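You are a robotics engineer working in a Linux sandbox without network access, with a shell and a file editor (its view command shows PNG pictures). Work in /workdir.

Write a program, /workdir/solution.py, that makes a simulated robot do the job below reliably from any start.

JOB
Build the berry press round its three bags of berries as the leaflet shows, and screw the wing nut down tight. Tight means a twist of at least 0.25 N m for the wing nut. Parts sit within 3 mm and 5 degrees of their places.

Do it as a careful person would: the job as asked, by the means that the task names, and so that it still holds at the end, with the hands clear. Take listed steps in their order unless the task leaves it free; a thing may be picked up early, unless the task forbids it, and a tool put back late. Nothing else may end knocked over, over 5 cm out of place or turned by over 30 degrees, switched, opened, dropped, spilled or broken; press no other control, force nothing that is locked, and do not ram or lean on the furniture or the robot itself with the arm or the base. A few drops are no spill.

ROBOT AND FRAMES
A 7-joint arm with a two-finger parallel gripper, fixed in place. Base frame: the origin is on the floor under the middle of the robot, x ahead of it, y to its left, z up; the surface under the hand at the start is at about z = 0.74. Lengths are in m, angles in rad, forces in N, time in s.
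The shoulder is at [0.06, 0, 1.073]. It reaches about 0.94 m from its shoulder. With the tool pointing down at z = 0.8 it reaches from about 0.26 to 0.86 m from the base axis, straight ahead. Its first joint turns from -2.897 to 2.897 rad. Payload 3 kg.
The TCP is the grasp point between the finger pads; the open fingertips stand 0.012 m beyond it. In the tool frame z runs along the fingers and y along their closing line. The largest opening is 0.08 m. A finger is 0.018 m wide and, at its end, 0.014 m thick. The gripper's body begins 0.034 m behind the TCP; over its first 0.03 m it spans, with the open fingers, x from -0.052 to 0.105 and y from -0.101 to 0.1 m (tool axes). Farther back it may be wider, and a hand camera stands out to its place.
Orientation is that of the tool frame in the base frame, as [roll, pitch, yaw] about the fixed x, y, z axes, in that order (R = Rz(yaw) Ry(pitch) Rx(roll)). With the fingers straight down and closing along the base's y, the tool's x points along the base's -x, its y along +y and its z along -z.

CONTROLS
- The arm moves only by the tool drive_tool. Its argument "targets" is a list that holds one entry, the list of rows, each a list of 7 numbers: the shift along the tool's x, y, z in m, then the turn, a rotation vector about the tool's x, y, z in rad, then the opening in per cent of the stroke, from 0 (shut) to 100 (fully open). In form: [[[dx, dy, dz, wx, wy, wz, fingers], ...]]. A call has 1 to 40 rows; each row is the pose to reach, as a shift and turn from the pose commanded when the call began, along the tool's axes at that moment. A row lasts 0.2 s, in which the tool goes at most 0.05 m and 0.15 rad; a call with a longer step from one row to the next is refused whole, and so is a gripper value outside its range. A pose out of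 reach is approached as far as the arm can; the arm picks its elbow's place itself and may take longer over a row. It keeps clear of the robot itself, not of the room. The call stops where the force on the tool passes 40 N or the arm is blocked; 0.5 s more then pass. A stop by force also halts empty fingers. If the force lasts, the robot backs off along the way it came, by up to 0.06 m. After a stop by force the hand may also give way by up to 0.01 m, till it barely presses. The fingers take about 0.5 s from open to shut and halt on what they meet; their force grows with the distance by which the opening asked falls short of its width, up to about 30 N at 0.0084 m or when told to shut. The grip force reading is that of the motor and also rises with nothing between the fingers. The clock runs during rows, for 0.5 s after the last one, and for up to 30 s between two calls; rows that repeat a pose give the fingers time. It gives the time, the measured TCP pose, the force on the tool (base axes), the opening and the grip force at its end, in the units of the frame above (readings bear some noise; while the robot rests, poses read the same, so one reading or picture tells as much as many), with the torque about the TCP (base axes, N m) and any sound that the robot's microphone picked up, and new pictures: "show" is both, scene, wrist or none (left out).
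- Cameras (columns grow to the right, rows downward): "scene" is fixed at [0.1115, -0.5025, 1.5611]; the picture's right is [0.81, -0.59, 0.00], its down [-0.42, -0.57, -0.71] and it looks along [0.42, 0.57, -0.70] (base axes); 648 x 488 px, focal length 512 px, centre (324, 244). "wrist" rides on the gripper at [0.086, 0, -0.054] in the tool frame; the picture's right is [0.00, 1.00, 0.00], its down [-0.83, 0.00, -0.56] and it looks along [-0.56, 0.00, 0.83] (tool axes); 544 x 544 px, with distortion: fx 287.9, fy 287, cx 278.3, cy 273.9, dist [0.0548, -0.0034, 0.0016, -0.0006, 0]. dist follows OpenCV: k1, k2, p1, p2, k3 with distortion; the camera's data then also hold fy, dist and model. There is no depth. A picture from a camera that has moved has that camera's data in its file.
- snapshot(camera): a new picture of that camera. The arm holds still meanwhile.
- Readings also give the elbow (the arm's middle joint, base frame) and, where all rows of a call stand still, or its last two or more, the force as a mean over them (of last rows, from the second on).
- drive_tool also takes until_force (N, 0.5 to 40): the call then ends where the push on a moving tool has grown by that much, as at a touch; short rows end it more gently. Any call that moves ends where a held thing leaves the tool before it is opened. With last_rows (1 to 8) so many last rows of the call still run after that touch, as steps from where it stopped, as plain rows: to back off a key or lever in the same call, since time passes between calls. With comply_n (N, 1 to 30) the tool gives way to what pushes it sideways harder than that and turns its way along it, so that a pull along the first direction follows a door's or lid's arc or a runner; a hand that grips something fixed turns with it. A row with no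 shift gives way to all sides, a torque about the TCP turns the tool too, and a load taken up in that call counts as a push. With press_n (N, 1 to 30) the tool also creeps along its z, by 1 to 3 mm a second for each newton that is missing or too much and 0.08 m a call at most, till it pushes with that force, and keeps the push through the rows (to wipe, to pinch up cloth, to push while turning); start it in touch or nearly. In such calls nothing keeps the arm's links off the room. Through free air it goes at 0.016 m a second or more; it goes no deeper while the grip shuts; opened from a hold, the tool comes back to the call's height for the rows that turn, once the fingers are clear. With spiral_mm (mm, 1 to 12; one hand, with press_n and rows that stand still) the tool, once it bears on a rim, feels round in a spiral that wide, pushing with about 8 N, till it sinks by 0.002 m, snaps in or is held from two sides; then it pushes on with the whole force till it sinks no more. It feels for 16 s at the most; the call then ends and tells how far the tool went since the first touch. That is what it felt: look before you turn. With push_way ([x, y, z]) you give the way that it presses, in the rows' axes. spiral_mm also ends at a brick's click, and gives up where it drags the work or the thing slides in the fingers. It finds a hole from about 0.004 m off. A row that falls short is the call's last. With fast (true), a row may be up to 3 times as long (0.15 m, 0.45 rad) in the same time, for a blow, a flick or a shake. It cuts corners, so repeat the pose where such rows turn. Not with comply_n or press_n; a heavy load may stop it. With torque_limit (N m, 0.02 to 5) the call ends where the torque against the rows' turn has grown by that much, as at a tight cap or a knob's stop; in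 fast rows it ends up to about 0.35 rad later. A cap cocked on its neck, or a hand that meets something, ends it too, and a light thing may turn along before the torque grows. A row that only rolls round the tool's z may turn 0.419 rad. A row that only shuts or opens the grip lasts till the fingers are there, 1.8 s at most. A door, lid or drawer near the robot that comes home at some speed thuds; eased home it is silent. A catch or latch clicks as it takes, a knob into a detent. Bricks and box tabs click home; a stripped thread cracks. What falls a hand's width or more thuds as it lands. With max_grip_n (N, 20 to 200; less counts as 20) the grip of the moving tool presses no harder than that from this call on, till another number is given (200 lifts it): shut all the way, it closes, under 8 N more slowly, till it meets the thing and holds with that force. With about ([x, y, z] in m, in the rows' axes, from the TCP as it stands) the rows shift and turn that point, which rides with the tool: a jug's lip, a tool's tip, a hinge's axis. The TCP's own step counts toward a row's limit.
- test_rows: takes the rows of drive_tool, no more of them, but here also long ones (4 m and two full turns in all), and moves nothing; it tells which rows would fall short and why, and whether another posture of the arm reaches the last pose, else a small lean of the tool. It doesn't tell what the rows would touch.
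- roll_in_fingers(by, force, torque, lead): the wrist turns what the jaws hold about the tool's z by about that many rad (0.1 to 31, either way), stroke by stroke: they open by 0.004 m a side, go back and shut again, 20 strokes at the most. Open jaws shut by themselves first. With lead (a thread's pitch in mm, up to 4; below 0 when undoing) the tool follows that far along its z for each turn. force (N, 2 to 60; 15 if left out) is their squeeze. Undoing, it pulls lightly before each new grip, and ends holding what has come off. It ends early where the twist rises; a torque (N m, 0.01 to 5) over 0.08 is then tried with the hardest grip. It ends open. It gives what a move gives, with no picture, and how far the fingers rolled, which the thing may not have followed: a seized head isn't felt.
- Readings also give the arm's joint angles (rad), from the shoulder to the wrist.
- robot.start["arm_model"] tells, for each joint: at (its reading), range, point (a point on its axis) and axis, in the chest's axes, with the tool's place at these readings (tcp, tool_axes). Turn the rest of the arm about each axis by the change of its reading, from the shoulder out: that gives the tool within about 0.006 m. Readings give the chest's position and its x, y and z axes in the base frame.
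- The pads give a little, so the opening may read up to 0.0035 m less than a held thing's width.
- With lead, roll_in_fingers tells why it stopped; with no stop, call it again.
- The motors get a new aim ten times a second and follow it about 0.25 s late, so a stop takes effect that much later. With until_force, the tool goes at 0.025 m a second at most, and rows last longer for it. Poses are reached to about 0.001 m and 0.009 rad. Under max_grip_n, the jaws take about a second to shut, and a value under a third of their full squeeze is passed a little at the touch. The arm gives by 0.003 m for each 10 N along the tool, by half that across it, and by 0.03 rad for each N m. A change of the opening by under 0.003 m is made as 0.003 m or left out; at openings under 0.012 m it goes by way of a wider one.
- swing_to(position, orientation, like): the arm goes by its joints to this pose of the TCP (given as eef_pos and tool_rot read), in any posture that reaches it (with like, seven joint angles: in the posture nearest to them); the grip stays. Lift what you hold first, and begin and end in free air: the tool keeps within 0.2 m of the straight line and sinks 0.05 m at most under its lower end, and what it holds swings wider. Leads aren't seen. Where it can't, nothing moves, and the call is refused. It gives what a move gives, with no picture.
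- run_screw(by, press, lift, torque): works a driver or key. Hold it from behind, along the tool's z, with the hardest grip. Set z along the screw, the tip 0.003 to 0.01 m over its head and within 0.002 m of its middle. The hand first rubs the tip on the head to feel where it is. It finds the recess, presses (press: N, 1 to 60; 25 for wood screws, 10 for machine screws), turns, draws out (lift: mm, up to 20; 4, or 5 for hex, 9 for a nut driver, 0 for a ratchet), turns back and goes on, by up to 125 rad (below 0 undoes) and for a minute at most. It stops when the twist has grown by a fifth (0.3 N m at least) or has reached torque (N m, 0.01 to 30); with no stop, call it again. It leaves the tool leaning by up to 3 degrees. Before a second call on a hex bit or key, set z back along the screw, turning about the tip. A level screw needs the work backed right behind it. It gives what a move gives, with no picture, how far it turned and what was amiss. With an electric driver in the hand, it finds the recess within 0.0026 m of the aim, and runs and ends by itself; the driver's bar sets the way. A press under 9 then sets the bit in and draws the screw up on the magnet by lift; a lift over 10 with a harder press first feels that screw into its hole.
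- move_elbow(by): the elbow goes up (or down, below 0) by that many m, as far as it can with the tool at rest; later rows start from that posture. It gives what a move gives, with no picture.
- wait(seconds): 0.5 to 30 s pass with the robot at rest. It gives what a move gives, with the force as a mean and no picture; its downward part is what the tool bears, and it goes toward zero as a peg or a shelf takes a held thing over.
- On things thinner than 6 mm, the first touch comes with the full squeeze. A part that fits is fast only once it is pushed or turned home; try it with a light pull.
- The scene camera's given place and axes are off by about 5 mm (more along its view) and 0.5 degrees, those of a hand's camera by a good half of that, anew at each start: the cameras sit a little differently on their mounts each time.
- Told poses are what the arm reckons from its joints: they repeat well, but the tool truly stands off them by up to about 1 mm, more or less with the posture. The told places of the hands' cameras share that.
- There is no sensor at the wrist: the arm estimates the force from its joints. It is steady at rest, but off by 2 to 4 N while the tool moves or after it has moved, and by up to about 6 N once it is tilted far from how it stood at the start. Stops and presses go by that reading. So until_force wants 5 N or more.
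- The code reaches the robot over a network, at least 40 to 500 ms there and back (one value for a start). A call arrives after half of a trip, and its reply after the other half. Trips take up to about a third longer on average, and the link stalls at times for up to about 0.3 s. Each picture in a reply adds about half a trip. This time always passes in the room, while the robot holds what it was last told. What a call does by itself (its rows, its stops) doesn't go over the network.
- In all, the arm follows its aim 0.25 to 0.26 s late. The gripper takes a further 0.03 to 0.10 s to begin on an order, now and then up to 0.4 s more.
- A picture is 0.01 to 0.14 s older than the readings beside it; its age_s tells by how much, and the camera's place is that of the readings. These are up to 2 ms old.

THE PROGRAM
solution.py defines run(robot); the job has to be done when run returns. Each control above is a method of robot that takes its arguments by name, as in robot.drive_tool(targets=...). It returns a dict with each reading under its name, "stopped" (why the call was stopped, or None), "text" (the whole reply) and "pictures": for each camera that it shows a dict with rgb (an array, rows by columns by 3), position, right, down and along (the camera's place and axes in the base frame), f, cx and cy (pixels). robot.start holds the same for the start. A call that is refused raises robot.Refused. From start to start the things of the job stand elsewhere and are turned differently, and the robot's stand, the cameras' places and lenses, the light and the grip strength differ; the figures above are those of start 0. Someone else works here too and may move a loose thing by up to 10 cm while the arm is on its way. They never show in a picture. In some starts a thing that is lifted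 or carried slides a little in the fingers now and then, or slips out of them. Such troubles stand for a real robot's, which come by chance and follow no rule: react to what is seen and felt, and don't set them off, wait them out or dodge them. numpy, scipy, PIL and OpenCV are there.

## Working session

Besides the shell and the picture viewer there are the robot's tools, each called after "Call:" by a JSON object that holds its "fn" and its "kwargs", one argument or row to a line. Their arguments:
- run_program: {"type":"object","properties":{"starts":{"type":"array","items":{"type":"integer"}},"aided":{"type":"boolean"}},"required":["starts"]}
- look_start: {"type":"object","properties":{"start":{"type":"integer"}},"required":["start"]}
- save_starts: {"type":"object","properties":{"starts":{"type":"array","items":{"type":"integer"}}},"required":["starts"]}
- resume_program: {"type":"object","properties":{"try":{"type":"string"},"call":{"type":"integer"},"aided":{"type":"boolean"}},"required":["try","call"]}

Start 0 reads:
clock: 0.0
eef_pos: [0.4093, 0.3217, 1.0165]
tool_rot: [-3.141, 0.002, 3.141]
wrist_force: [0.0, 0.0, 0.0]
wrist_torque: [0.0, 0.0, 0.0]
finger_gap: 0.0801
grip_force: 0.0
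joint angles: [0.738, -0.15, 0.007, 2.391, 0.0, 0.899, 0.744]
elbow: [0.0848, 0.0239, 1.3979]
chest position: [-0.0002, -0.0001, 1.073]
chest axes: [[1.0, 0.0, 0.0], [0.0, 1.0, 0.0], [0.0, 0.0, 1.0]]
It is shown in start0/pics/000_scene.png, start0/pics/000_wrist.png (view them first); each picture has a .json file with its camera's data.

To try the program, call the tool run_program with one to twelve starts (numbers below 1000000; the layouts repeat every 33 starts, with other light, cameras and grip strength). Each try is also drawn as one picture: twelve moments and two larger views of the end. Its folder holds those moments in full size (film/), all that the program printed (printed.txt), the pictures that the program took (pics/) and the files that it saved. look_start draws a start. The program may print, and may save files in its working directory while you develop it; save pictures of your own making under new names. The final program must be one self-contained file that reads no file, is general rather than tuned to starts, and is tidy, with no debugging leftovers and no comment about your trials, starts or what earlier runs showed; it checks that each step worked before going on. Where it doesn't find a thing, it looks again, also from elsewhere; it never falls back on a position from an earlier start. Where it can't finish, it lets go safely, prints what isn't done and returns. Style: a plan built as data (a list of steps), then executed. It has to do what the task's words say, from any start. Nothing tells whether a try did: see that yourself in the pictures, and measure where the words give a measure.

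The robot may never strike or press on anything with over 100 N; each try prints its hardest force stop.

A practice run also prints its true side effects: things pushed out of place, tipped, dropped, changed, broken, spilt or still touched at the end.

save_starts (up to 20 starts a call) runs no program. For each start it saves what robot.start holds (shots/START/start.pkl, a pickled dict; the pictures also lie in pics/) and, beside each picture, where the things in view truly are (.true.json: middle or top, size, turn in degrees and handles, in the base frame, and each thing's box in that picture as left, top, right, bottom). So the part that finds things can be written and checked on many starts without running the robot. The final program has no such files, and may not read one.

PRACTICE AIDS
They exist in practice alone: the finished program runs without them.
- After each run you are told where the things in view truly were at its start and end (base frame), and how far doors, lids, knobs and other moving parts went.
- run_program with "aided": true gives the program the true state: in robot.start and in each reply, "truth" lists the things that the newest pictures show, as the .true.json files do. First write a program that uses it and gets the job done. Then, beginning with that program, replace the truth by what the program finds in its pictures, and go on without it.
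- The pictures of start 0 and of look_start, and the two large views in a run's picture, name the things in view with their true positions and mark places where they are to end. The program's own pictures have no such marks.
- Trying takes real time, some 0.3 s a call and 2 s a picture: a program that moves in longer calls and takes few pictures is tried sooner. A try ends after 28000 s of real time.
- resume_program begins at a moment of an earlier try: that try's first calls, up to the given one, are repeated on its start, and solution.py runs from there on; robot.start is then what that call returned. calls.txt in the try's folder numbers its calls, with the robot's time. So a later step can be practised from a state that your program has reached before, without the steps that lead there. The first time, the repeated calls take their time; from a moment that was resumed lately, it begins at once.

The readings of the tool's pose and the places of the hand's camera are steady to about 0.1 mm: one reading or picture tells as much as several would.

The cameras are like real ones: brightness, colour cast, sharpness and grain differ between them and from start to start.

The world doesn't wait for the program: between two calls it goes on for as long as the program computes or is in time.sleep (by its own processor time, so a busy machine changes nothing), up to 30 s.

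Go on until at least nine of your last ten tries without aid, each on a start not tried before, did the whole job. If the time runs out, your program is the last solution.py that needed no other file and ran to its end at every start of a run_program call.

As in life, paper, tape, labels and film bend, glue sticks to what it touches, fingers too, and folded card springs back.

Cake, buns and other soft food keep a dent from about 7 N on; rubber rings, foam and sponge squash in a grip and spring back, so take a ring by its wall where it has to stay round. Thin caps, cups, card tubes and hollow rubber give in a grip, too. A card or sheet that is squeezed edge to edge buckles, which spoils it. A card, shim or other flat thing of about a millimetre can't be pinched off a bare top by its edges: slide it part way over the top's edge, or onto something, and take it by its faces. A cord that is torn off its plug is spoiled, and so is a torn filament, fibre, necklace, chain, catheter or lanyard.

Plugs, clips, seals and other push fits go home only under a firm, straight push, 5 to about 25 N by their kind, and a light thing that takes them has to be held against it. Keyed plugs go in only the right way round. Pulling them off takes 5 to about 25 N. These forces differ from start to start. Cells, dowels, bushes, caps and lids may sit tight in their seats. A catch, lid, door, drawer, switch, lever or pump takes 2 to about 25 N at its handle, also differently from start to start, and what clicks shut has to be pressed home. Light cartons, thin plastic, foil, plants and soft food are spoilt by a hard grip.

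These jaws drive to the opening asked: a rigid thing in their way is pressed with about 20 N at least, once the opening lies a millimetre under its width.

```bash
cd /workdir; ls -laR . | head -50; cat start0/pics/*.json; nproc; free -g; python3 -c "import cv2, scipy, numpy; print(cv2.__version__, scipy.__version__, numpy.__version__)"
```

```text
.:
total 16
drwxr-xr-x  4 agent agent 4096 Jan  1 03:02 .
drwxr-xr-x 22 root  root  4096 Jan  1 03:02 ..
drwxr-xr-x  2 agent agent 4096 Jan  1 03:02 pics
drwxr-xr-x  3 agent agent 4096 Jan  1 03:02 start0

./pics:
total 8
drwxr-xr-x 2 agent agent 4096 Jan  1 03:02 .
drwxr-xr-x 4 agent agent 4096 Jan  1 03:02 ..

./start0:
total 12
drwxr-xr-x 3 agent agent 4096 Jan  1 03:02 .
drwxr-xr-x 4 agent agent 4096 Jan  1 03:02 ..
drwxr-xr-x 2 agent agent 4096 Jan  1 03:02 pics

./start0/pics:
total 1012
drwxr-xr-x 2 agent agent   4096 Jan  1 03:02 .
drwxr-xr-x 3 agent agent   4096 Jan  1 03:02 ..
-rw-r--r-- 1 agent agent    199 Jan  1  1970 000_scene.json
-rw-r--r-- 1 agent agent 566512 Jan  1  1970 000_scene.png
-rw-r--r-- 1 agent agent    273 Jan  1  1970 000_wrist.json
-rw-r--r-- 1 agent agent 446716 Jan  1  1970 000_wrist.png
{"position": [0.1115, -0.5025, 1.5611], "right": [0.8065, -0.5912, 0.0], "down": [-0.4166, -0.5683, -0.7095], "along": [0.4195, 0.5722, -0.7047], "f": 512.1, "cx": 324.0, "cy": 244.0, "age_s": 0.111}{"position": [0.3233, 0.3224, 1.0705], "right": [0.0016, 1.0, 0.0001], "down": [0.8264, -0.0013, 0.563], "along": [0.563, -0.0009, -0.8264], "f": 287.9, "cx": 278.3, "cy": 273.9, "fy": 287.0, "dist": [0.0548, -0.0034, 0.0016, -0.0006, 0], "model": "radial", "age_s": 0.031}2
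               total        used        free      shared  buff/cache   available
Mem:               3           0           3           0           0           3
Swap:              0           0           0
4.12.0 1.16.1 2.3.5
```

View /workdir/start0/pics/000_scene.png

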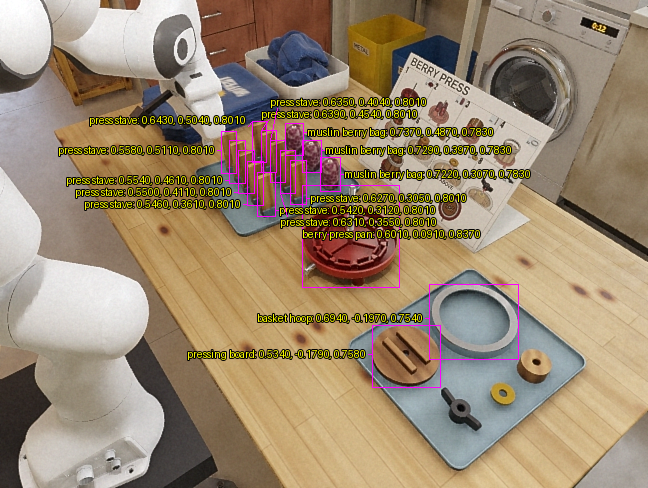

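View /workdir/start0/pics/000_wrist.png

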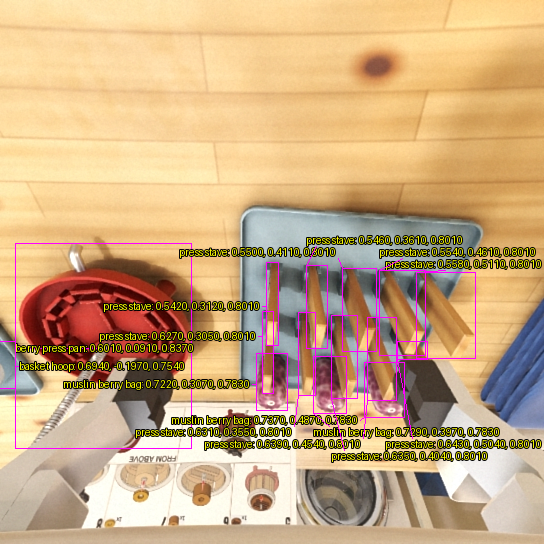

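Call:
{"fn": "save_starts", "kwargs": {
  "starts": [0,1,2,3,4,5,6,7,8,9,10,11,12,13,14,15,16,17,18,19]
}}

```text
shots/0: start.pkl, pics/000_scene.true.json, pics/000_wrist.true.json
shots/1: start.pkl, pics/000_scene.true.json, pics/000_wrist.true.json
shots/2: start.pkl, pics/000_scene.true.json, pics/000_wrist.true.json
shots/3: start.pkl, pics/000_scene.true.json, pics/000_wrist.true.json
shots/4: start.pkl, pics/000_scene.true.json, pics/000_wrist.true.json
shots/5: start.pkl, pics/000_scene.true.json, pics/000_wrist.true.json
shots/6: start.pkl, pics/000_scene.true.json, pics/000_wrist.true.json
shots/7: start.pkl, pics/000_scene.true.json, pics/000_wrist.true.json
shots/8: start.pkl, pics/000_scene.true.json, pics/000_wrist.true.json
shots/9: start.pkl, pics/000_scene.true.json, pics/000_wrist.true.json
shots/10: start.pkl, pics/000_scene.true.json, pics/000_wrist.true.json
shots/11: start.pkl, pics/000_scene.true.json, pics/000_wrist.true.json
shots/12: start.pkl, pics/000_scene.true.json, pics/000_wrist.true.json
shots/13: start.pkl, pics/000_scene.true.json, pics/000_wrist.true.json
shots/14: start.pkl, pics/000_scene.true.json, pics/000_wrist.true.json
shots/15: start.pkl, pics/000_scene.true.json, pics/000_wrist.true.json
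shots/16: start.pkl, pics/000_scene.true.json, pics/000_wrist.true.json
shots/17: start.pkl, pics/000_scene.true.json, pics/000_wrist.true.json
shots/18: start.pkl, pics/000_scene.true.json, pics/000_wrist.true.json
shots/19: start.pkl, pics/000_scene.true.json, pics/000_wrist.true.json
```

Call:
{"fn": "look_start", "kwargs": {
  "start": 1
}}

```text
clock: 0.0
eef_pos: [0.4848, 0.0266, 1.0369]
tool_rot: [3.141, 0.0, -3.141]
wrist_force: [0.0, 0.0, 0.0]
wrist_torque: [0.0, 0.0, 0.0]
finger_gap: 0.08
grip_force: 0.1
joint angles: [0.063, -0.326, 0.0, 2.515, 0.0, 0.955, 0.063]
elbow: [0.0368, -0.002, 1.399]
chest position: [0.0001, 0.0001, 1.0731]
chest axes: [[1.0, 0.0, 0.0], [0.0, 1.0, 0.0], [0.0, 0.0, 1.0]]
pictures: runs/002_start1/pics/000_scene.png, runs/002_start1/pics/000_wrist.png
```

```bash
cd /workdir; ls -R shots/0 runs; python3 -m json.tool shots/0/pics/000_scene.true.json | python3 -c "
import sys,json
d=json.load(sys.stdin)
print(type(d))
for x in (d if isinstance(d,list) else d.items()): print(x)
"; python3 -c "
import pickle
d=pickle.load(open('shots/0/start.pkl','rb'))
for k,v in d.items():
    if k!='pictures': print(k,v)
print({k:{a:(b if a!='rgb' else b.shape) for a,b in v.items()} for k,v in d['pictures'].items()})
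"
```

```text
runs:
002_start1

runs/002_start1:
pics

runs/002_start1/pics:
000_scene.json
000_scene.png
000_wrist.json
000_wrist.png

shots/0:
pics
start.pkl

shots/0/pics:
000_scene.json
000_scene.png
000_scene.true.json
000_wrist.json
000_wrist.png
000_wrist.true.json
<class 'dict'>
('time_s', 0.0)
('things', [{'name': 'berry press pan', 'centre': [0.601, 0.091, 0.837], 'size': [0.208, 0.235, 0.194], 'yaw': -85.0, 'tilt': 0, 'foot_top_z': [0.74, 0.934], 'box': [302, 185, 399, 287]}, {'name': 'muslin berry bag', 'centre': [0.737, 0.487, 0.783], 'size': [0.048, 0.047, 0.078], 'yaw': -95.0, 'tilt': 0, 'foot_top_z': [0.744, 0.822], 'box': [285, 123, 303, 155]}, {'name': 'muslin berry bag', 'centre': [0.729, 0.397, 0.783], 'size': [0.048, 0.047, 0.078], 'yaw': -95.0, 'tilt': 0, 'foot_top_z': [0.744, 0.822], 'box': [302, 140, 321, 172]}, {'name': 'muslin berry bag', 'centre': [0.722, 0.307, 0.783], 'size': [0.048, 0.047, 0.078], 'yaw': -95.0, 'tilt': 0, 'foot_top_z': [0.744, 0.822], 'box': [320, 157, 340, 191]}, {'name': 'press stave', 'centre': [0.558, 0.511, 0.801], 'size': [0.01, 0.034, 0.115], 'yaw': -95.0, 'tilt': 0, 'foot_top_z': [0.744, 0.859], 'box': [221, 131, 236, 173]}, {'name': 'press stave', 'centre': [0.554, 0.461, 0.801], 'size': [0.01, 0.034, 0.115], 'yaw': -95.0, 'tilt': 0, 'foot_top_z': [0.744, 0.859], 'box': [229, 140, 245, 183]}, {'name': 'press stave', 'centre': [0.55, 0.411, 0.801], 'size': [0.01, 0.034, 0.115], 'yaw': -95.0, 'tilt': 0, 'foot_top_z': [0.744, 0.859], 'box': [238, 150, 254, 193]}, {'name': 'press stave', 'centre': [0.546, 0.361, 0.801], 'size': [0.01, 0.034, 0.115], 'yaw': -95.0, 'tilt': 0, 'foot_top_z': [0.744, 0.859], 'box': [247, 161, 263, 205]}, {'name': 'press stave', 'centre': [0.542, 0.312, 0.801], 'size': [0.01, 0.034, 0.115],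 'yaw': -95.0, 'tilt': 0, 'foot_top_z': [0.744, 0.859], 'box': [257, 172, 275, 216]}, {'name': 'press stave', 'centre': [0.643, 0.504, 0.801], 'size': [0.01, 0.034, 0.115], 'yaw': -95.0, 'tilt': 0, 'foot_top_z': [0.744, 0.859], 'box': [252, 121, 266, 162]}, {'name': 'press stave', 'centre': [0.639, 0.454, 0.801], 'size': [0.01, 0.034, 0.115], 'yaw': -95.0, 'tilt': 0, 'foot_top_z': [0.744, 0.859], 'box': [261, 130, 276, 172]}, {'name': 'press stave', 'centre': [0.635, 0.404, 0.801], 'size': [0.01, 0.034, 0.115], 'yaw': -95.0, 'tilt': 0, 'foot_top_z': [0.744, 0.859], 'box': [270, 140, 285, 182]}, {'name': 'press stave', 'centre': [0.631, 0.355, 0.801], 'size': [0.01, 0.034, 0.115], 'yaw': -95.0, 'tilt': 0, 'foot_top_z': [0.744, 0.859], 'box': [280, 150, 295, 193]}, {'name': 'press stave', 'centre': [0.627, 0.305, 0.801], 'size': [0.01, 0.034, 0.115], 'yaw': -95.0, 'tilt': 0, 'foot_top_z': [0.744, 0.859], 'box': [290, 160, 306, 204]}, {'name': 'basket hoop', 'centre': [0.694, -0.197, 0.754], 'size': [0.166, 0.166, 0.021], 'yaw': -91.0, 'tilt': 0, 'foot_top_z': [0.744, 0.765], 'box': [429, 284, 518, 359]}, {'name': 'pressing board', 'centre': [0.534, -0.179, 0.758], 'size': [0.123, 0.123, 0.028], 'yaw': -91.0, 'tilt': 0, 'foot_top_z': [0.744, 0.772], 'box': [372, 325, 440, 387]}])
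stopped None
text clock: 0.0
eef_pos: [0.4093, 0.3217, 1.0165]
tool_rot: [-3.141, 0.002, 3.141]
wrist_force: [0.0, 0.0, 0.0]
wrist_torque: [0.0, 0.0, 0.0]
finger_gap: 0.0801
grip_force: 0.0
joint angles: [0.738, -0.15, 0.007, 2.391, 0.0, 0.899, 0.744]
elbow: [0.0848, 0.0239, 1.3979]
chest position: [-0.0002, -0.0001, 1.073]
chest axes: [[1.0, 0.0, 0.0], [0.0, 1.0, 0.0], [0.0, 0.0, 1.0]]
clock 0.0
eef_pos [0.4093, 0.3217, 1.0165]
tool_rot [-3.141, 0.002, 3.141]
wrist_force [0.0, 0.0, 0.0]
wrist_torque [0.0, 0.0, 0.0]
finger_gap 0.0801
grip_force 0.0
joint angles [0.738, -0.15, 0.007, 2.391, 0.0, 0.899, 0.744]
elbow [0.0848, 0.0239, 1.3979]
chest position [-0.0002, -0.0001, 1.073]
chest axes [[1.0, 0.0, 0.0], [0.0, 1.0, 0.0], [0.0, 0.0, 1.0]]
arm_model {'at': [0.7374, -0.14975, 0.00681, 2.39197, 0.0007, 0.89815, 0.74368], 'range': [[-2.86234, 2.86234], [-1.72788, 1.72788], [-2.86234, 2.86234], [0.10472, 3.03687], [-2.86234, 2.86234], [-0.57596, 3.12414], [-3.64774, 2.07694]], 'point': [[0.06, 0.0, 0.0], [0.06, 0.0, 0.0], [0.0251, -0.0317, 0.3125], [0.0851, 0.0236, 0.3248], [0.3442, 0.2618, 0.1505], [0.3442, 0.2618, 0.1505], [0.4091, 0.3215, 0.0436]], 'axis': [[0.0, 0.0, 1.0], [-0.6724, 0.7402, 0.0], [-0.1104, -0.1003, 0.9888], [-0.6773, 0.7357, -0.001], [0.5764, 0.5299, -0.6221], [-0.677, 0.736, -0.0004], [0.0012, 0.0006, -1.0]], 'slides': [False, False, False, False, False, False, False], 'tcp': [0.4092, 0.3215, -0.0564], 'tool_axes': [[-1.0, 0.0, -0.0012], [0.0, 1.0, 0.0006], [0.0012, 0.0006, -1.0]]}
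{'scene': {'position': array([ 0.1115, -0.5025,  1.5611]), 'right': array([ 0.8065, -0.5912,  0.    ]), 'down': array([-0.4166, -0.5683, -0.7095]), 'along': array([ 0.4195,  0.5722, -0.7047]), 'f': 512.1, 'cx': 324.0, 'cy': 244.0, 'age_s': 0.111, 'rgb': (488, 648, 3)}, 'wrist': {'position': array([0.3233, 0.3224, 1.0705]), 'right': array([1.6e-03, 1.0e+00, 1.0e-04]), 'down': array([ 0.8264, -0.0013,  0.563 ]), 'along': array([ 0.563 , -0.0009, -0.8264]), 'f': 287.9, 'cx': 278.3, 'cy': 273.9, 'fy': 287.0, 'dist': array([ 0.0548, -0.0034,  0.0016, -0.0006,  0.    ]), 'model': 'radial', 'age_s': 0.031, 'rgb': (544, 544, 3)}}
```

View /workdir/runs/002_start1/pics/000_scene.png

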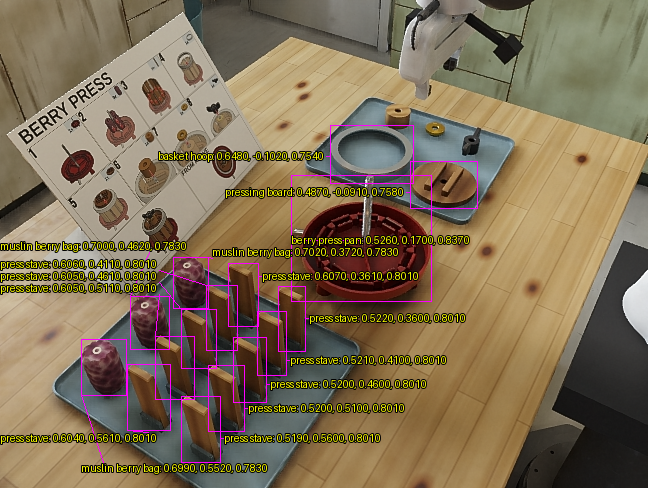

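Call:
{"fn": "save_starts", "kwargs": {
  "starts": [20,21,22,23,24,25,26,27,28,29,30,31,32]
}}

```text
shots/20: start.pkl, pics/000_scene.true.json, pics/000_wrist.true.json
shots/21: start.pkl, pics/000_scene.true.json, pics/000_wrist.true.json
shots/22: start.pkl, pics/000_scene.true.json, pics/000_wrist.true.json
shots/23: start.pkl, pics/000_scene.true.json, pics/000_wrist.true.json
shots/24: start.pkl, pics/000_scene.true.json, pics/000_wrist.true.json
shots/25: start.pkl, pics/000_scene.true.json, pics/000_wrist.true.json
shots/26: start.pkl, pics/000_scene.true.json, pics/000_wrist.true.json
shots/27: start.pkl, pics/000_scene.true.json, pics/000_wrist.true.json
shots/28: start.pkl, pics/000_scene.true.json, pics/000_wrist.true.json
shots/29: start.pkl, pics/000_scene.true.json, pics/000_wrist.true.json
shots/30: start.pkl, pics/000_scene.true.json, pics/000_wrist.true.json
shots/31: start.pkl, pics/000_scene.true.json, pics/000_wrist.true.json
shots/32: start.pkl, pics/000_scene.true.json, pics/000_wrist.true.json
```

```bash
cd /workdir; mkdir -p tmp; cat > tmp/mont.py <<'E'
import cv2, numpy as np, sys
def mont(files, cols, out, scale=1.0):
    ims=[cv2.imread(f) for f in files]
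    ims=[cv2.resize(i,None,fx=scale,fy=scale,interpolation=cv2.INTER_AREA if scale<1 else cv2.INTER_CUBIC) for i in ims]
    h=max(i.shape[0] for i in ims); w=max(i.shape[1] for i in ims)
    rows=(len(ims)+cols-1)//cols
    M=np.zeros((rows*h,cols*w,3),np.uint8)
    for k,i in enumerate(ims):
        M[k//cols*h:k//cols*h+i.shape[0],k%cols*w:k%cols*w+i.shape[1]]=i
    cv2.imwrite(out,M)
if __name__=='__main__':
    mont(sys.argv[4:],int(sys.argv[2]),sys.argv[1],float(sys.argv[3]))
E
python3 tmp/mont.py tmp/m1.png 3 1 shots/{0,1,2,3,4,5,6,7,8}/pics/000_scene.png
```

```text
(no output)
```

View /workdir/tmp/m1.png

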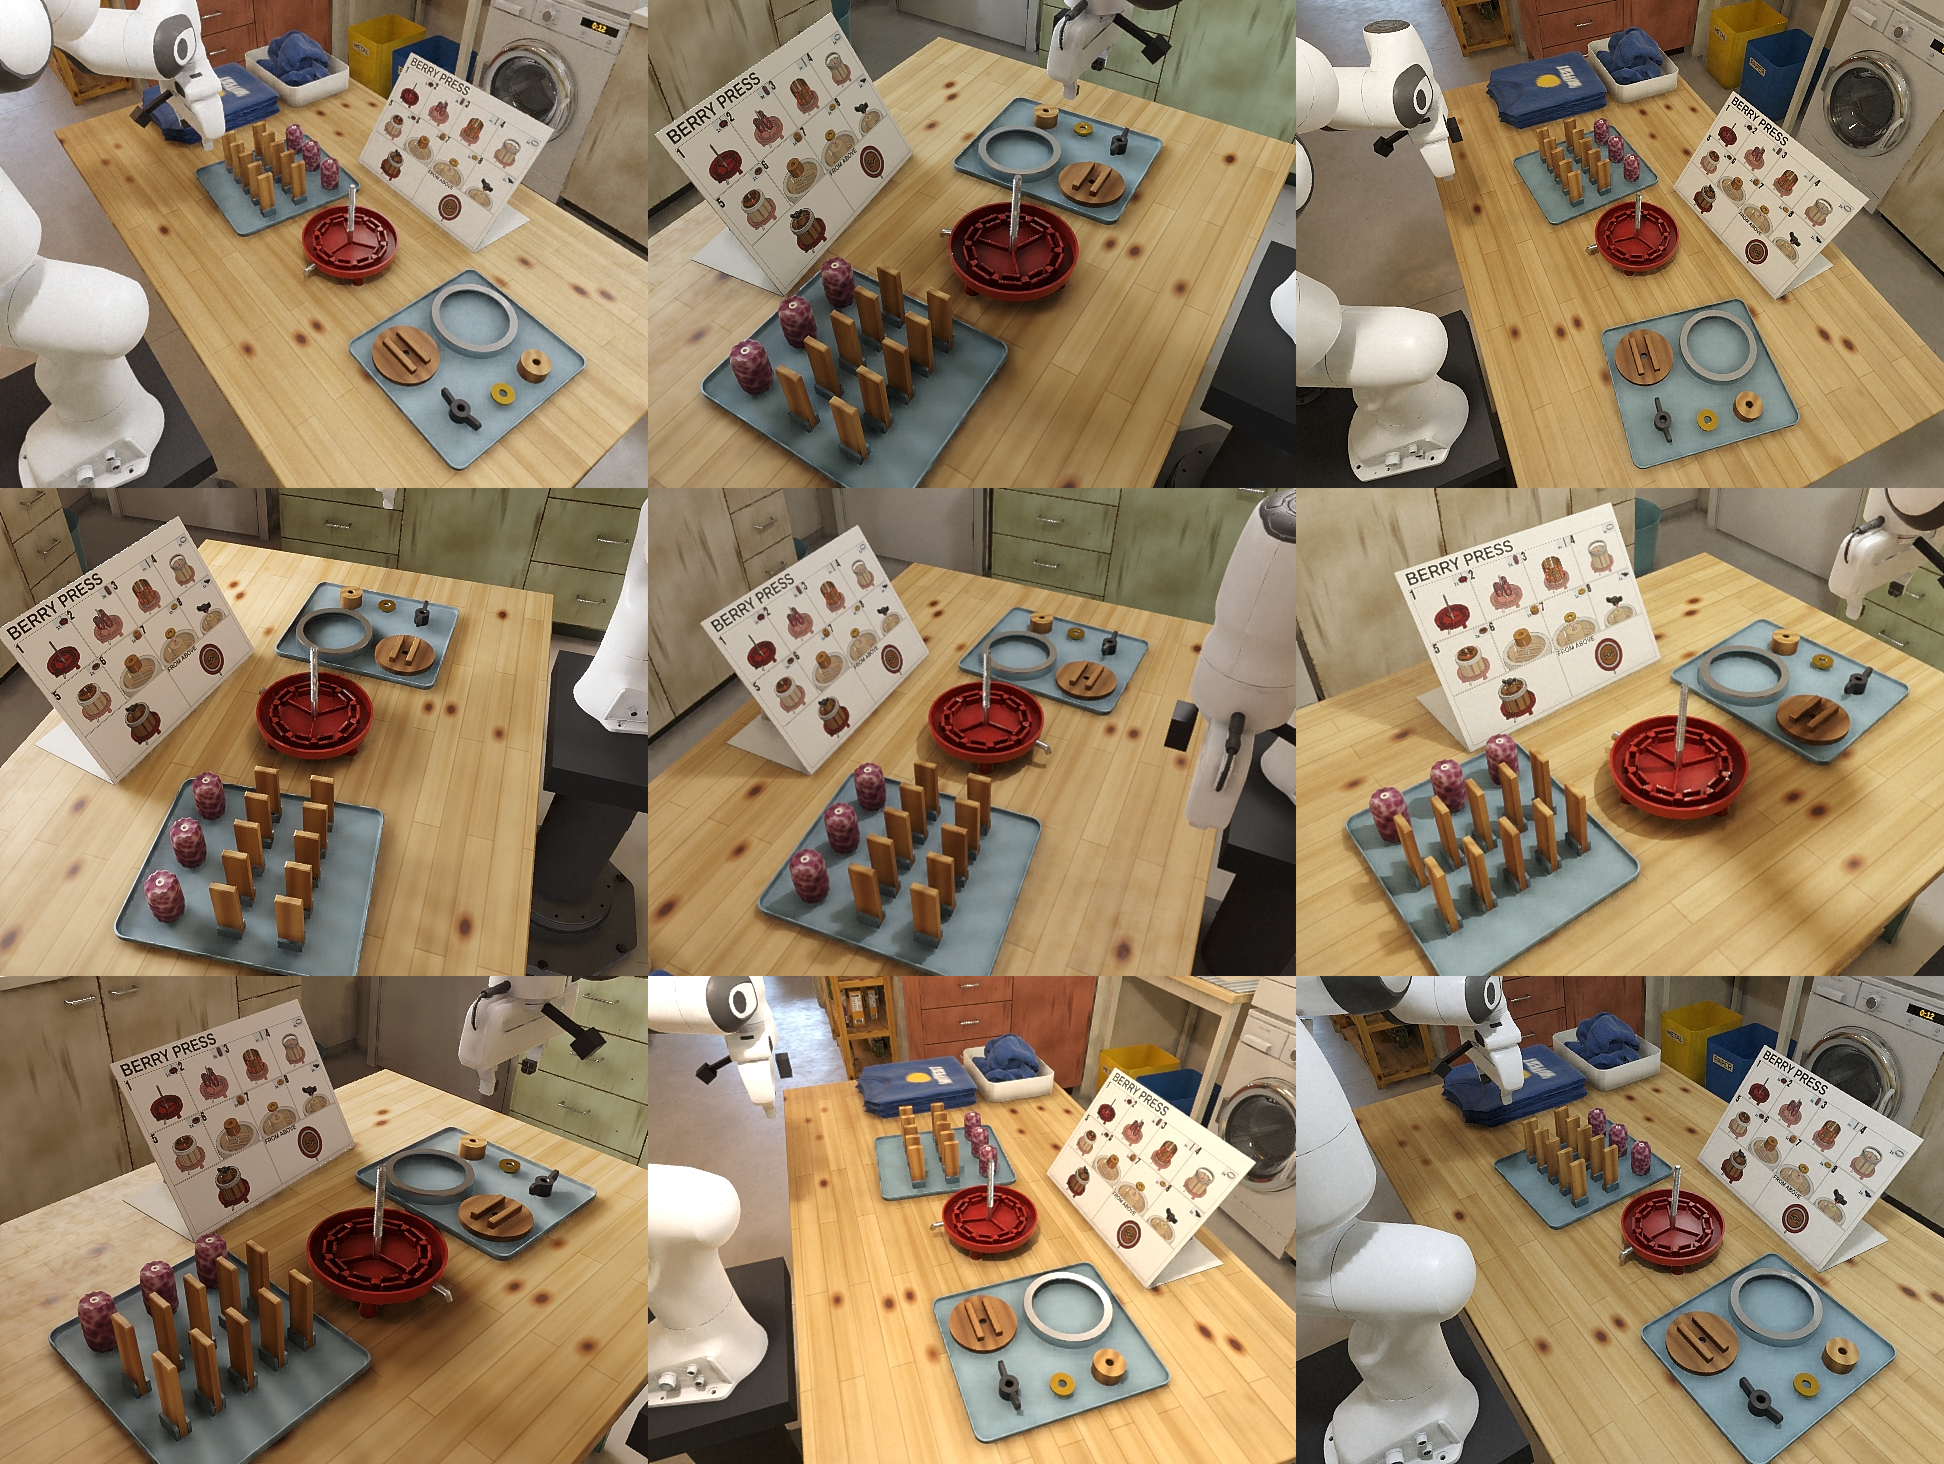

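```bash
cd /workdir; cat > tmp/dump.py <<'E'
import json,pickle,collections
for s in range(33):
    th={}
    for c in ('scene','wrist'):
        for t in json.load(open(f'shots/{s}/pics/000_{c}.true.json'))['things']:
            th[(t['name'],tuple(t.get('centre',t.get('top',[]))))]=t
    d=pickle.load(open(f'shots/{s}/start.pkl','rb'))
    print(s,'eef',d['eef_pos'],'chest',d['chest position'],'scene',d['pictures']['scene']['position'],d['pictures']['scene']['f'],d['pictures']['scene']['rgb'].shape,'wf',d['pictures']['wrist']['f'],d['pictures']['wrist']['rgb'].shape)
    by=collections.defaultdict(list)
    for (n,c),t in th.items(): by[n].append(t)
    out=[]
    for n,l in by.items():
        t=l[0]
        if n in('press stave','muslin berry bag'):
            xs=[q['centre'][0] for q in l]; ys=[q['centre'][1] for q in l]
            out.append(f"{n[-5:]}x{len(l)} x{min(xs)}-{max(xs)} y{min(ys)}-{max(ys)} {t['yaw']} {t['size']}")
        else: out.append(f"{n} {t['centre']} {t['yaw']}"+(f" {t['size']}" if s<7 else ''))
    print('   ','; '.join(out))
E
python3 tmp/dump.py
```

```text
0 eef [0.4093, 0.3217, 1.0165] chest [-0.0002, -0.0001, 1.073] scene [ 0.1115 -0.5025  1.5611] 512.1 (488, 648, 3) wf 287.9 (544, 544, 3)
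    berry press pan [0.601, 0.091, 0.837] -85.0 [0.208, 0.235, 0.194]; y bagx3 x0.722-0.737 y0.307-0.487 -95.0 [0.048, 0.047, 0.078]; stavex10 x0.542-0.643 y0.305-0.511 -95.0 [0.01, 0.034, 0.115]; basket hoop [0.694, -0.197, 0.754] -91.0 [0.166, 0.166, 0.021]; pressing board [0.534, -0.179, 0.758] -91.0 [0.123, 0.123, 0.028]
1 eef [0.4848, 0.0266, 1.0369] chest [0.0001, 0.0001, 1.0731] scene [0.1927 0.8041 1.4927] 626.1 (488, 648, 3) wf 287.9 (544, 544, 3)
    berry press pan [0.526, 0.17, 0.837] 98.0 [0.208, 0.235, 0.194]; y bagx3 x0.699-0.702 y0.372-0.552 -89.0 [0.048, 0.047, 0.078]; stavex10 x0.519-0.607 y0.36-0.561 -89.0 [0.01, 0.034, 0.115]; basket hoop [0.648, -0.102, 0.754] -88.0 [0.166, 0.166, 0.021]; pressing board [0.487, -0.091, 0.758] -88.0 [0.123, 0.123, 0.028]
2 eef [0.2413, 0.4038, 1.015] chest [0.0001, 0.0001, 1.073] scene [ 0.2932 -0.3926  1.6549] 446.1 (488, 648, 3) wf 287.9 (544, 544, 3)
    berry press pan [0.595, 0.222, 0.837] -98.0 [0.208, 0.235, 0.194]; y bagx3 x0.682-0.7 y0.444-0.624 -84.0 [0.048, 0.047, 0.078]; stavex10 x0.502-0.606 y0.416-0.624 -84.0 [0.01, 0.034, 0.115]; basket hoop [0.651, -0.103, 0.754] -99.0 [0.166, 0.166, 0.021]; pressing board [0.496, -0.061, 0.758] -99.0 [0.123, 0.123, 0.028]
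3 eef [0.5348, -0.0803, 1.0588] chest [-0.0, -0.0002, 1.0728] scene [0.3389 1.0198 1.5475] 613.2 (488, 648, 3) wf 287.9 (544, 544, 3)
    berry press pan [0.598, 0.248, 0.837] 70.0 [0.208, 0.235, 0.194]; y bagx3 x0.67-0.686 y0.481-0.66 -85.0 [0.048, 0.047, 0.078]; stavex10 x0.49-0.593 y0.455-0.661 -85.0 [0.01, 0.034, 0.115]; basket hoop [0.63, -0.027, 0.754] -93.0 [0.166, 0.166, 0.021]; pressing board [0.471, -0.003, 0.758] -93.0 [0.123, 0.123, 0.028]
4 eef [0.2382, 0.4175, 1.0321] chest [-0.0, -0.0001, 1.0732] scene [0.286  0.8985 1.4659] 592.7 (488, 648, 3) wf 287.9 (544, 544, 3)
    berry press pan [0.585, 0.15, 0.837] -97.0 [0.208, 0.235, 0.194]; y bagx3 x0.688-0.702 y0.376-0.556 -85.0 [0.048, 0.047, 0.078]; stavex10 x0.508-0.609 y0.352-0.558 -85.0 [0.01, 0.034, 0.115]; basket hoop [0.638, -0.118, 0.754] -94.0 [0.166, 0.166, 0.021]; pressing board [0.48, -0.09, 0.758] -94.0 [0.123, 0.123, 0.028]
5 eef [0.4725, -0.0543, 1.0251] chest [0.0, -0.0001, 1.0729] scene [0.0521 0.7323 1.4869] 670.4 (488, 648, 3) wf 287.9 (544, 544, 3)
    berry press pan [0.59, 0.202, 0.837] 101.0 [0.208, 0.235, 0.194]; y bagx3 x0.75-0.751 y0.401-0.581 -90.0 [0.048, 0.047, 0.078]; stavex10 x0.57-0.656 y0.391-0.592 -90.0 [0.01, 0.034, 0.115]; basket hoop [0.7, -0.082, 0.754] -84.0 [0.166, 0.166, 0.021]; pressing board [0.539, -0.081, 0.758] -84.0 [0.123, 0.123, 0.028]
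6 eef [0.4712, 0.1144, 1.0502] chest [-0.0001, 0.0001, 1.0731] scene [0.0484 0.8553 1.3955] 668.7 (488, 648, 3) wf 287.9 (544, 544, 3)
    berry press pan [0.541, 0.258, 0.837] -84.0 [0.208, 0.235, 0.194]; y bagx3 x0.706-0.708 y0.447-0.627 -89.0 [0.048, 0.047, 0.078]; stavex10 x0.526-0.613 y0.435-0.636 -89.0 [0.01, 0.034, 0.115]; basket hoop [0.67, -0.01, 0.754] -92.0 [0.166, 0.166, 0.021]; pressing board [0.511, 0.012, 0.758] -92.0 [0.123, 0.123, 0.028]
7 eef [0.2146, 0.3379, 1.036] chest [-0.0, -0.0001, 1.0731] scene [ 0.3211 -0.5945  1.4632] 483.5 (488, 648, 3) wf 287.9 (544, 544, 3)
    berry press pan [0.59, 0.156, 0.837] -100.0; y bagx3 x0.674-0.691 y0.362-0.541 -95.0 [0.048, 0.047, 0.078]; stavex10 x0.494-0.597 y0.36-0.567 -95.0 [0.01, 0.034, 0.115]; basket hoop [0.668, -0.105, 0.754] -90.0; pressing board [0.508, -0.088, 0.758] -90.0
8 eef [0.3944, 0.3972, 1.0189] chest [0.0001, 0.0001, 1.073] scene [ 0.067  -0.5062  1.529 ] 529.9 (488, 648, 3) wf 287.9 (544, 544, 3)
    berry press pan [0.586, 0.087, 0.837] -89.0; y bagx3 x0.676-0.683 y0.31-0.49 -88.0 [0.048, 0.047, 0.078]; stavex10 x0.496-0.589 y0.293-0.496 -88.0 [0.01, 0.034, 0.115]; basket hoop [0.645, -0.158, 0.754] -89.0; pressing board [0.485, -0.143, 0.758] -89.0
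9 eef [0.4224, -0.1193, 1.114] chest [-0.0002, 0.0001, 1.0731] scene [0.2446 0.6876 1.5914] 562.6 (488, 648, 3) wf 287.9 (544, 544, 3)
    berry press pan [0.643, 0.068, 0.837] -97.0; y bagx3 x0.752-0.755 y0.268-0.448 -91.0 [0.048, 0.047, 0.078]; stavex10 x0.572-0.66 y0.26-0.461 -91.0 [0.01, 0.034, 0.115]; basket hoop [0.684, -0.197, 0.754] -90.0; pressing board [0.524, -0.18, 0.758] -90.0
10 eef [0.3338, 0.3766, 1.1024] chest [-0.0002, -0.0001, 1.073] scene [ 0.0513 -0.7859  1.8035] 670.4 (488, 648, 3) wf 287.9 (544, 544, 3)
    berry press pan [0.668, 0.095, 0.837] 88.0; y bagx3 x0.724-0.735 y0.324-0.504 -93.0 [0.048, 0.047, 0.078]; stavex10 x0.544-0.641 y0.32-0.525 -93.0 [0.01, 0.034, 0.115]; basket hoop [0.691, -0.221, 0.754] -106.0; pressing board [0.542, -0.159, 0.758] -106.0
11 eef [0.4467, 0.2588, 1.0331] chest [0.0001, 0.0, 1.0731] scene [-0.0425  1.0398  2.2878] 670.4 (488, 648, 3) wf 287.9 (544, 544, 3)
    berry press pan [0.545, 0.151, 0.837] -69.0; y bagx3 x0.673-0.683 y0.388-0.568 -87.0 [0.048, 0.047, 0.078]; stavex10 x0.493-0.589 y0.368-0.572 -87.0 [0.01, 0.034, 0.115]; basket hoop [0.631, -0.13, 0.754] -88.0; pressing board [0.47, -0.118, 0.758] -88.0
12 eef [0.4705, -0.1195, 1.0213] chest [0.0001, -0.0, 1.0729] scene [0.0822 1.0106 1.7482] 670.4 (488, 648, 3) wf 287.9 (544, 544, 3)
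    berry press pan [0.568, 0.082, 0.837] 93.0; y bagx3 x0.702-0.705 y0.309-0.489 -91.0 [0.048, 0.047, 0.078]; stavex10 x0.522-0.61 y0.3-0.502 -91.0 [0.01, 0.034, 0.115]; basket hoop [0.649, -0.215, 0.754] -97.0; pressing board [0.492, -0.18, 0.758] -97.0
13 eef [0.5332, -0.1433, 1.0946] chest [0.0, -0.0001, 1.0728] scene [-0.2488  1.2865  1.8894] 670.4 (488, 648, 3) wf 287.9 (544, 544, 3)
    berry press pan [0.532, 0.157, 0.837] -7.0; y bagx3 x0.71-0.71 y0.365-0.545 -90.0 [0.048, 0.047, 0.078]; stavex10 x0.53-0.615 y0.355-0.555 -90.0 [0.01, 0.034, 0.115]; basket hoop [0.632, -0.106, 0.754] -80.0; pressing board [0.471, -0.117, 0.758] -80.0
14 eef [0.4354, 0.1955, 1.1088] chest [0.0001, 0.0001, 1.0732] scene [-0.251  -0.6115  1.7324] 670.4 (488, 648, 3) wf 287.9 (544, 544, 3)
    berry press pan [0.552, 0.139, 0.837] -78.0; y bagx3 x0.682-0.698 y0.352-0.531 -95.0 [0.048, 0.047, 0.078]; stavex10 x0.502-0.605 y0.35-0.557 -95.0 [0.01, 0.034, 0.115]; basket hoop [0.632, -0.148, 0.754] -80.0; pressing board [0.471, -0.159, 0.758] -80.0
15 eef [0.4383, 0.3061, 1.0795] chest [-0.0001, 0.0001, 1.0732] scene [ 0.0493 -0.3759  1.6052] 598.9 (488, 648, 3) wf 287.9 (544, 544, 3)
    berry press pan [0.667, 0.044, 0.837] 73.0; y bagx3 x0.793-0.796 y0.279-0.459 -91.0 [0.048, 0.047, 0.078]; stavex10 x0.613-0.702 y0.271-0.472 -91.0 [0.01, 0.034, 0.115]; basket hoop [0.753, -0.242, 0.754] -92.0; pressing board [0.594, -0.219, 0.758] -92.0
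16 eef [0.4855, 0.2671, 1.0361] chest [-0.0002, -0.0001, 1.0729] scene [ 0.3064 -0.5106  1.694 ] 470.6 (488, 648, 3) wf 287.9 (544, 544, 3)
    berry press pan [0.577, 0.023, 0.837] -93.0; y bagx3 x0.667-0.686 y0.263-0.442 -96.0 [0.048, 0.047, 0.078]; stavex10 x0.487-0.593 y0.264-0.472 -96.0 [0.01, 0.034, 0.115]; basket hoop [0.655, -0.243, 0.754] -88.0; pressing board [0.494, -0.231, 0.758] -88.0
17 eef [0.3865, 0.3191, 1.0111] chest [0.0002, 0.0, 1.073] scene [ 0.2435 -0.3594  1.6612] 434.6 (488, 648, 3) wf 287.9 (544, 544, 3)
    berry press pan [0.494, 0.173, 0.837] -92.0; y bagx3 x0.684-0.704 y0.399-0.578 -96.0 [0.048, 0.047, 0.078]; stavex10 x0.504-0.61 y0.4-0.608 -96.0 [0.01, 0.034, 0.115]; basket hoop [0.629, -0.106, 0.754] -91.0; pressing board [0.469, -0.087, 0.758] -91.0
18 eef [0.4115, 0.3788, 1.0232] chest [0.0002, 0.0002, 1.0731] scene [ 0.0311 -0.4328  1.5621] 551.9 (488, 648, 3) wf 287.9 (544, 544, 3)
    berry press pan [0.543, 0.138, 0.837] -81.0; y bagx3 x0.68-0.696 y0.342-0.521 -95.0 [0.048, 0.047, 0.078]; stavex10 x0.5-0.602 y0.341-0.547 -95.0 [0.01, 0.034, 0.115]; basket hoop [0.631, -0.142, 0.754] -84.0; pressing board [0.47, -0.143, 0.758] -84.0
19 eef [0.4733, 0.1065, 1.0114] chest [-0.0, -0.0, 1.0732] scene [0.053  0.8475 1.3995] 661.4 (488, 648, 3) wf 287.9 (544, 544, 3)
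    berry press pan [0.613, 0.211, 0.837] 104.0; y bagx3 x0.71-0.71 y0.415-0.595 -90.0 [0.048, 0.047, 0.078]; stavex10 x0.53-0.615 y0.405-0.605 -90.0 [0.01, 0.034, 0.115]; basket hoop [0.621, -0.093, 0.754] -92.0; pressing board [0.462, -0.071, 0.758] -92.0
20 eef [0.4955, 0.0256, 1.0712] chest [0.0, 0.0001, 1.073] scene [0.1603 0.9136 1.389 ] 619.4 (488, 648, 3) wf 287.9 (544, 544, 3)
    berry press pan [0.588, 0.207, 0.837] 4.0; y bagx3 x0.695-0.702 y0.413-0.592 -92.0 [0.048, 0.047, 0.078]; stavex10 x0.515-0.607 y0.406-0.609 -92.0 [0.01, 0.034, 0.115]; basket hoop [0.625, -0.08, 0.754] -83.0; pressing board [0.464, -0.082, 0.758] -83.0
21 eef [0.4474, 0.3251, 1.0814] chest [-0.0002, -0.0001, 1.073] scene [ 0.2395 -0.578   1.5421] 498.7 (488, 648, 3) wf 287.9 (544, 544, 3)
    berry press pan [0.552, 0.148, 0.837] -82.0; y bagx3 x0.688-0.697 y0.362-0.542 -93.0 [0.048, 0.047, 0.078]; stavex10 x0.508-0.603 y0.357-0.561 -93.0 [0.01, 0.034, 0.115]; basket hoop [0.634, -0.168, 0.754] -103.0; pressing board [0.482, -0.116, 0.758] -103.0
22 eef [0.3735, 0.3733, 1.0279] chest [-0.0, 0.0001, 1.0729] scene [ 0.2165 -0.3481  1.7227] 550.4 (488, 648, 3) wf 287.9 (544, 544, 3)
    berry press pan [0.686, 0.08, 0.837] -93.0; y bagx3 x0.771-0.782 y0.277-0.457 -87.0 [0.048, 0.047, 0.078]; stavex10 x0.591-0.688 y0.256-0.461 -87.0 [0.01, 0.034, 0.115]; basket hoop [0.745, -0.209, 0.754] -93.0; pressing board [0.587, -0.182, 0.758] -93.0
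23 eef [0.3415, 0.3296, 1.1182] chest [-0.0, -0.0, 1.0727] scene [ 0.0677 -0.4774  1.5555] 530.3 (488, 648, 3) wf 287.9 (544, 544, 3)
    berry press pan [0.582, 0.153, 0.837] -71.0; y bagx3 x0.671-0.686 y0.364-0.544 -95.0 [0.048, 0.047, 0.078]; stavex10 x0.491-0.592 y0.362-0.569 -95.0 [0.01, 0.034, 0.115]; basket hoop [0.634, -0.13, 0.754] -82.0; pressing board [0.473, -0.137, 0.758] -82.0
24 eef [0.1527, 0.4308, 1.0922] chest [0.0001, 0.0, 1.0729] scene [0.2366 0.7862 1.6917] 538.7 (488, 648, 3) wf 287.9 (544, 544, 3)
    berry press pan [0.606, 0.242, 0.837] -171.0; y bagx3 x0.694-0.695 y0.463-0.643 -90.0 [0.048, 0.047, 0.078]; stavex10 x0.514-0.6 y0.453-0.653 -90.0 [0.01, 0.034, 0.115]; basket hoop [0.644, -0.037, 0.754] -94.0; pressing board [0.486, -0.007, 0.758] -94.0
25 eef [0.3533, 0.3781, 1.0948] chest [-0.0, -0.0001, 1.0729] scene [ 0.0451 -0.611   1.8636] 670.4 (488, 648, 3) wf 287.9 (544, 544, 3)
    berry press pan [0.583, 0.21, 0.837] 174.0; y bagx3 x0.694-0.696 y0.421-0.601 -90.0 [0.048, 0.047, 0.078]; stavex10 x0.514-0.601 y0.412-0.613 -90.0 [0.01, 0.034, 0.115]; basket hoop [0.644, -0.065, 0.754] -87.0; pressing board [0.483, -0.057, 0.758] -87.0
26 eef [0.3591, 0.3866, 1.0355] chest [-0.0001, -0.0, 1.073] scene [0.255  0.577  1.6913] 499.4 (488, 648, 3) wf 287.9 (544, 544, 3)
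    berry press pan [0.569, 0.116, 0.837] -93.0; y bagx3 x0.678-0.683 y0.302-0.482 -92.0 [0.048, 0.047, 0.078]; stavex10 x0.497-0.588 y0.295-0.497 -92.0 [0.01, 0.034, 0.115]; basket hoop [0.658, -0.148, 0.754] -86.0; pressing board [0.498, -0.141, 0.758] -86.0
27 eef [0.5478, 0.0682, 1.0348] chest [-0.0001, -0.0, 1.073] scene [0.0155 1.2873 1.9984] 670.4 (488, 648, 3) wf 287.9 (544, 544, 3)
    berry press pan [0.604, 0.121, 0.837] -90.0; y bagx3 x0.741-0.745 y0.319-0.499 -89.0 [0.048, 0.047, 0.078]; stavex10 x0.561-0.651 y0.305-0.507 -89.0 [0.01, 0.034, 0.115]; basket hoop [0.679, -0.207, 0.754] -96.0; pressing board [0.522, -0.173, 0.758] -96.0
28 eef [0.4517, 0.1746, 1.0982] chest [-0.0001, 0.0001, 1.0731] scene [ 0.3652 -0.5388  1.5544] 478.4 (488, 648, 3) wf 287.9 (544, 544, 3)
    berry press pan [0.617, 0.149, 0.837] -88.0; y bagx3 x0.726-0.75 y0.396-0.574 -82.0 [0.048, 0.047, 0.078]; stavex10 x0.546-0.657 y0.362-0.571 -82.0 [0.01, 0.034, 0.115]; basket hoop [0.707, -0.133, 0.754] -95.0; pressing board [0.549, -0.104, 0.758] -95.0
29 eef [0.3078, 0.3834, 1.0987] chest [0.0, 0.0001, 1.073] scene [ 0.1658 -0.8253  2.2857] 670.4 (488, 648, 3) wf 287.9 (544, 544, 3)
    berry press pan [0.59, 0.122, 0.837] -90.0; y bagx3 x0.682-0.694 y0.332-0.512 -86.0 [0.048, 0.047, 0.078]; stavex10 x0.502-0.599 y0.311-0.516 -86.0 [0.01, 0.034, 0.115]; basket hoop [0.647, -0.186, 0.754] -96.0; pressing board [0.493, -0.141, 0.758] -96.0
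30 eef [0.4068, 0.2249, 1.0686] chest [-0.0001, -0.0001, 1.073] scene [ 0.3808 -0.4926  1.6586] 427.2 (488, 648, 3) wf 287.9 (544, 544, 3)
    berry press pan [0.603, 0.106, 0.837] 177.0; y bagx3 x0.68-0.703 y0.338-0.516 -83.0 [0.048, 0.047, 0.078]; stavex10 x0.5-0.61 y0.305-0.514 -83.0 [0.01, 0.034, 0.115]; basket hoop [0.655, -0.188, 0.754] -92.0; pressing board [0.496, -0.165, 0.758] -92.0
31 eef [0.2768, 0.3983, 1.1178] chest [-0.0002, -0.0, 1.0731] scene [0.4011 0.7832 1.6615] 555.0 (488, 648, 3) wf 287.9 (544, 544, 3)
    berry press pan [0.594, 0.152, 0.837] -91.0; y bagx3 x0.691-0.704 y0.361-0.54 -94.0 [0.048, 0.047, 0.078]; stavex10 x0.511-0.61 y0.358-0.563 -94.0 [0.01, 0.034, 0.115]; basket hoop [0.621, -0.095, 0.754] -87.0; pressing board [0.46, -0.087, 0.758] -87.0
32 eef [0.1689, 0.425, 1.0832] chest [0.0001, -0.0001, 1.073] scene [ 0.0483 -0.3275  1.6352] 559.3 (488, 648, 3) wf 287.9 (544, 544, 3)
    berry press pan [0.575, 0.19, 0.837] -90.0; y bagx3 x0.689-0.697 y0.379-0.559 -87.0 [0.048, 0.047, 0.078]; stavex10 x0.508-0.603 y0.36-0.564 -87.0 [0.01, 0.034, 0.115]; basket hoop [0.626, -0.126, 0.754] -93.0; pressing board [0.467, -0.101, 0.758] -93.0
```

```bash
cd /workdir; mkdir -p dev; cat > dev/lib0.py <<'E'
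import math, pickle
import numpy as np
import cv2
from scipy.spatial.transform import Rotation as Rot

CAM_AT = np.array([0.086, 0.0, -0.054])
CAM_TILT = math.atan2(0.563, 0.8264)

def down(yaw=0.0, pitch=0.0):
    """fingers down; yaw 0: camera on the robot's side. pitch>0 swings the fingers away from camera side"""
    R0 = np.diag([-1.0, 1.0, -1.0])
    return Rot.from_euler('z', yaw).as_matrix() @ Rot.from_euler('y', -pitch).as_matrix() @ R0

class Arm:
    def __init__(s, robot):
        s.r = robot; s.last = robot.start; s.grip = 100.0; s.n = 0
    @property
    def p(s): return np.array(s.last['eef_pos'], float)
    @property
    def R(s): return Rot.from_euler('xyz', s.last['tool_rot']).as_matrix()
    def go(s, p=None, R=None, grip=None, step=0.045, turn=0.14, hold=0, **kw):
        p0, R0 = s.p, s.R
        p = p0 if p is None else np.array(p, float)
        R = R0 if R is None else R
        if grip is not None: s.grip = grip
        d = R0.T @ (p - p0); w = Rot.from_matrix(R0.T @ R).as_rotvec()
        n = max(1, math.ceil(np.linalg.norm(d) / step), math.ceil(np.linalg.norm(w) / turn))
        rows = [[*map(float, d * k / n), *map(float, w * k / n), float(s.grip)] for k in range(1, n + 1)]
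        rows += [rows[-1]] * hold
        s.last = s.r.drive_tool(targets=[rows], **kw)
        return s.last
    def snap(s, name, cam='wrist'):
        o = s.r.snapshot(camera=cam)
        pic = o['pictures'][cam]
        pickle.dump(dict(pic=pic, p=s.p, R=s.R, truth=o.get('truth')), open(name + '.pkl', 'wb'))
        cv2.imwrite(name + '.png', pic['rgb'][:, :, ::-1])
        return o
    def look(s, at, dist, yaw=0.0, elev=math.pi / 2):
        """camera looks at 'at' from dist, elevation elev"""
        pitch = math.pi / 2 - elev - CAM_TILT
        R = down(yaw, pitch)
        along = R @ np.array([-0.563, 0, 0.8264])
        c = np.array(at) - along * dist
        return s.go(c - R @ CAM_AT, R)
E
cat > dev/e1.py <<'E'
def run(robot):
    a = Arm(robot)
    print(robot.start.get('truth'))
    def rep(t): print(t, a.last['eef_pos'], a.last['tool_rot'], a.last['joint angles'], a.last['stopped'], a.last['clock'])
    a.go([0.5, 0.1, 1.12], down()); rep('up')
    print(a.last['text']); print(a.last.keys())
    a.look([0.87, 0.12, 0.92], 0.33, 0, math.radians(25)); rep('leaf'); o=a.snap('leaf0'); print(o['text'], o.keys())
    a.look([0.87, 0.20, 0.96], 0.22, 0, math.radians(25)); rep('leaf'); a.snap('leaf1')
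    a.look([0.87, 0.04, 0.96], 0.22, 0, math.radians(25)); rep('leaf'); a.snap('leaf2')
    a.go([0.55, 0.1, 1.12], down()); rep('up')
    a.look([0.6, 0.095, 0.78], 0.33); rep('pan'); a.snap('pan0')
    a.look([0.6, 0.095, 0.78], 0.22); rep('pan'); a.snap('pan1')
    a.go([0.55, 0.1, 1.12], down()); rep('up')
    a.look([0.62, -0.24, 0.75], 0.33); rep('parts'); a.snap('parts0')
    a.look([0.62, -0.33, 0.75], 0.2); rep('parts'); a.snap('parts1')
    a.look([0.62, -0.33, 0.75], 0.2, 0, math.radians(40)); rep('parts'); a.snap('parts2')
    a.look([0.62, -0.19, 0.75], 0.24, 0, math.radians(40)); rep('parts'); a.snap('parts3')
    a.go([0.55, 0.1, 1.12], down()); rep('up')
    a.look([0.63, 0.41, 0.78], 0.33); rep('stave'); a.snap('stave0')
    a.go([0.45, 0.41, 1.0], down()); 
    a.look([0.55, 0.41, 0.78], 0.25, 0, math.radians(40)); rep('stave'); a.snap('stave1')
    a.go([0.45, 0.1, 1.05], down()); 
    a.look([0.6, 0.095, 0.8], 0.27, 0, math.radians(35)); rep('pan'); a.snap('pan2')
E
cat dev/lib0.py dev/e1.py > solution.py
```

```text
(no output)
```

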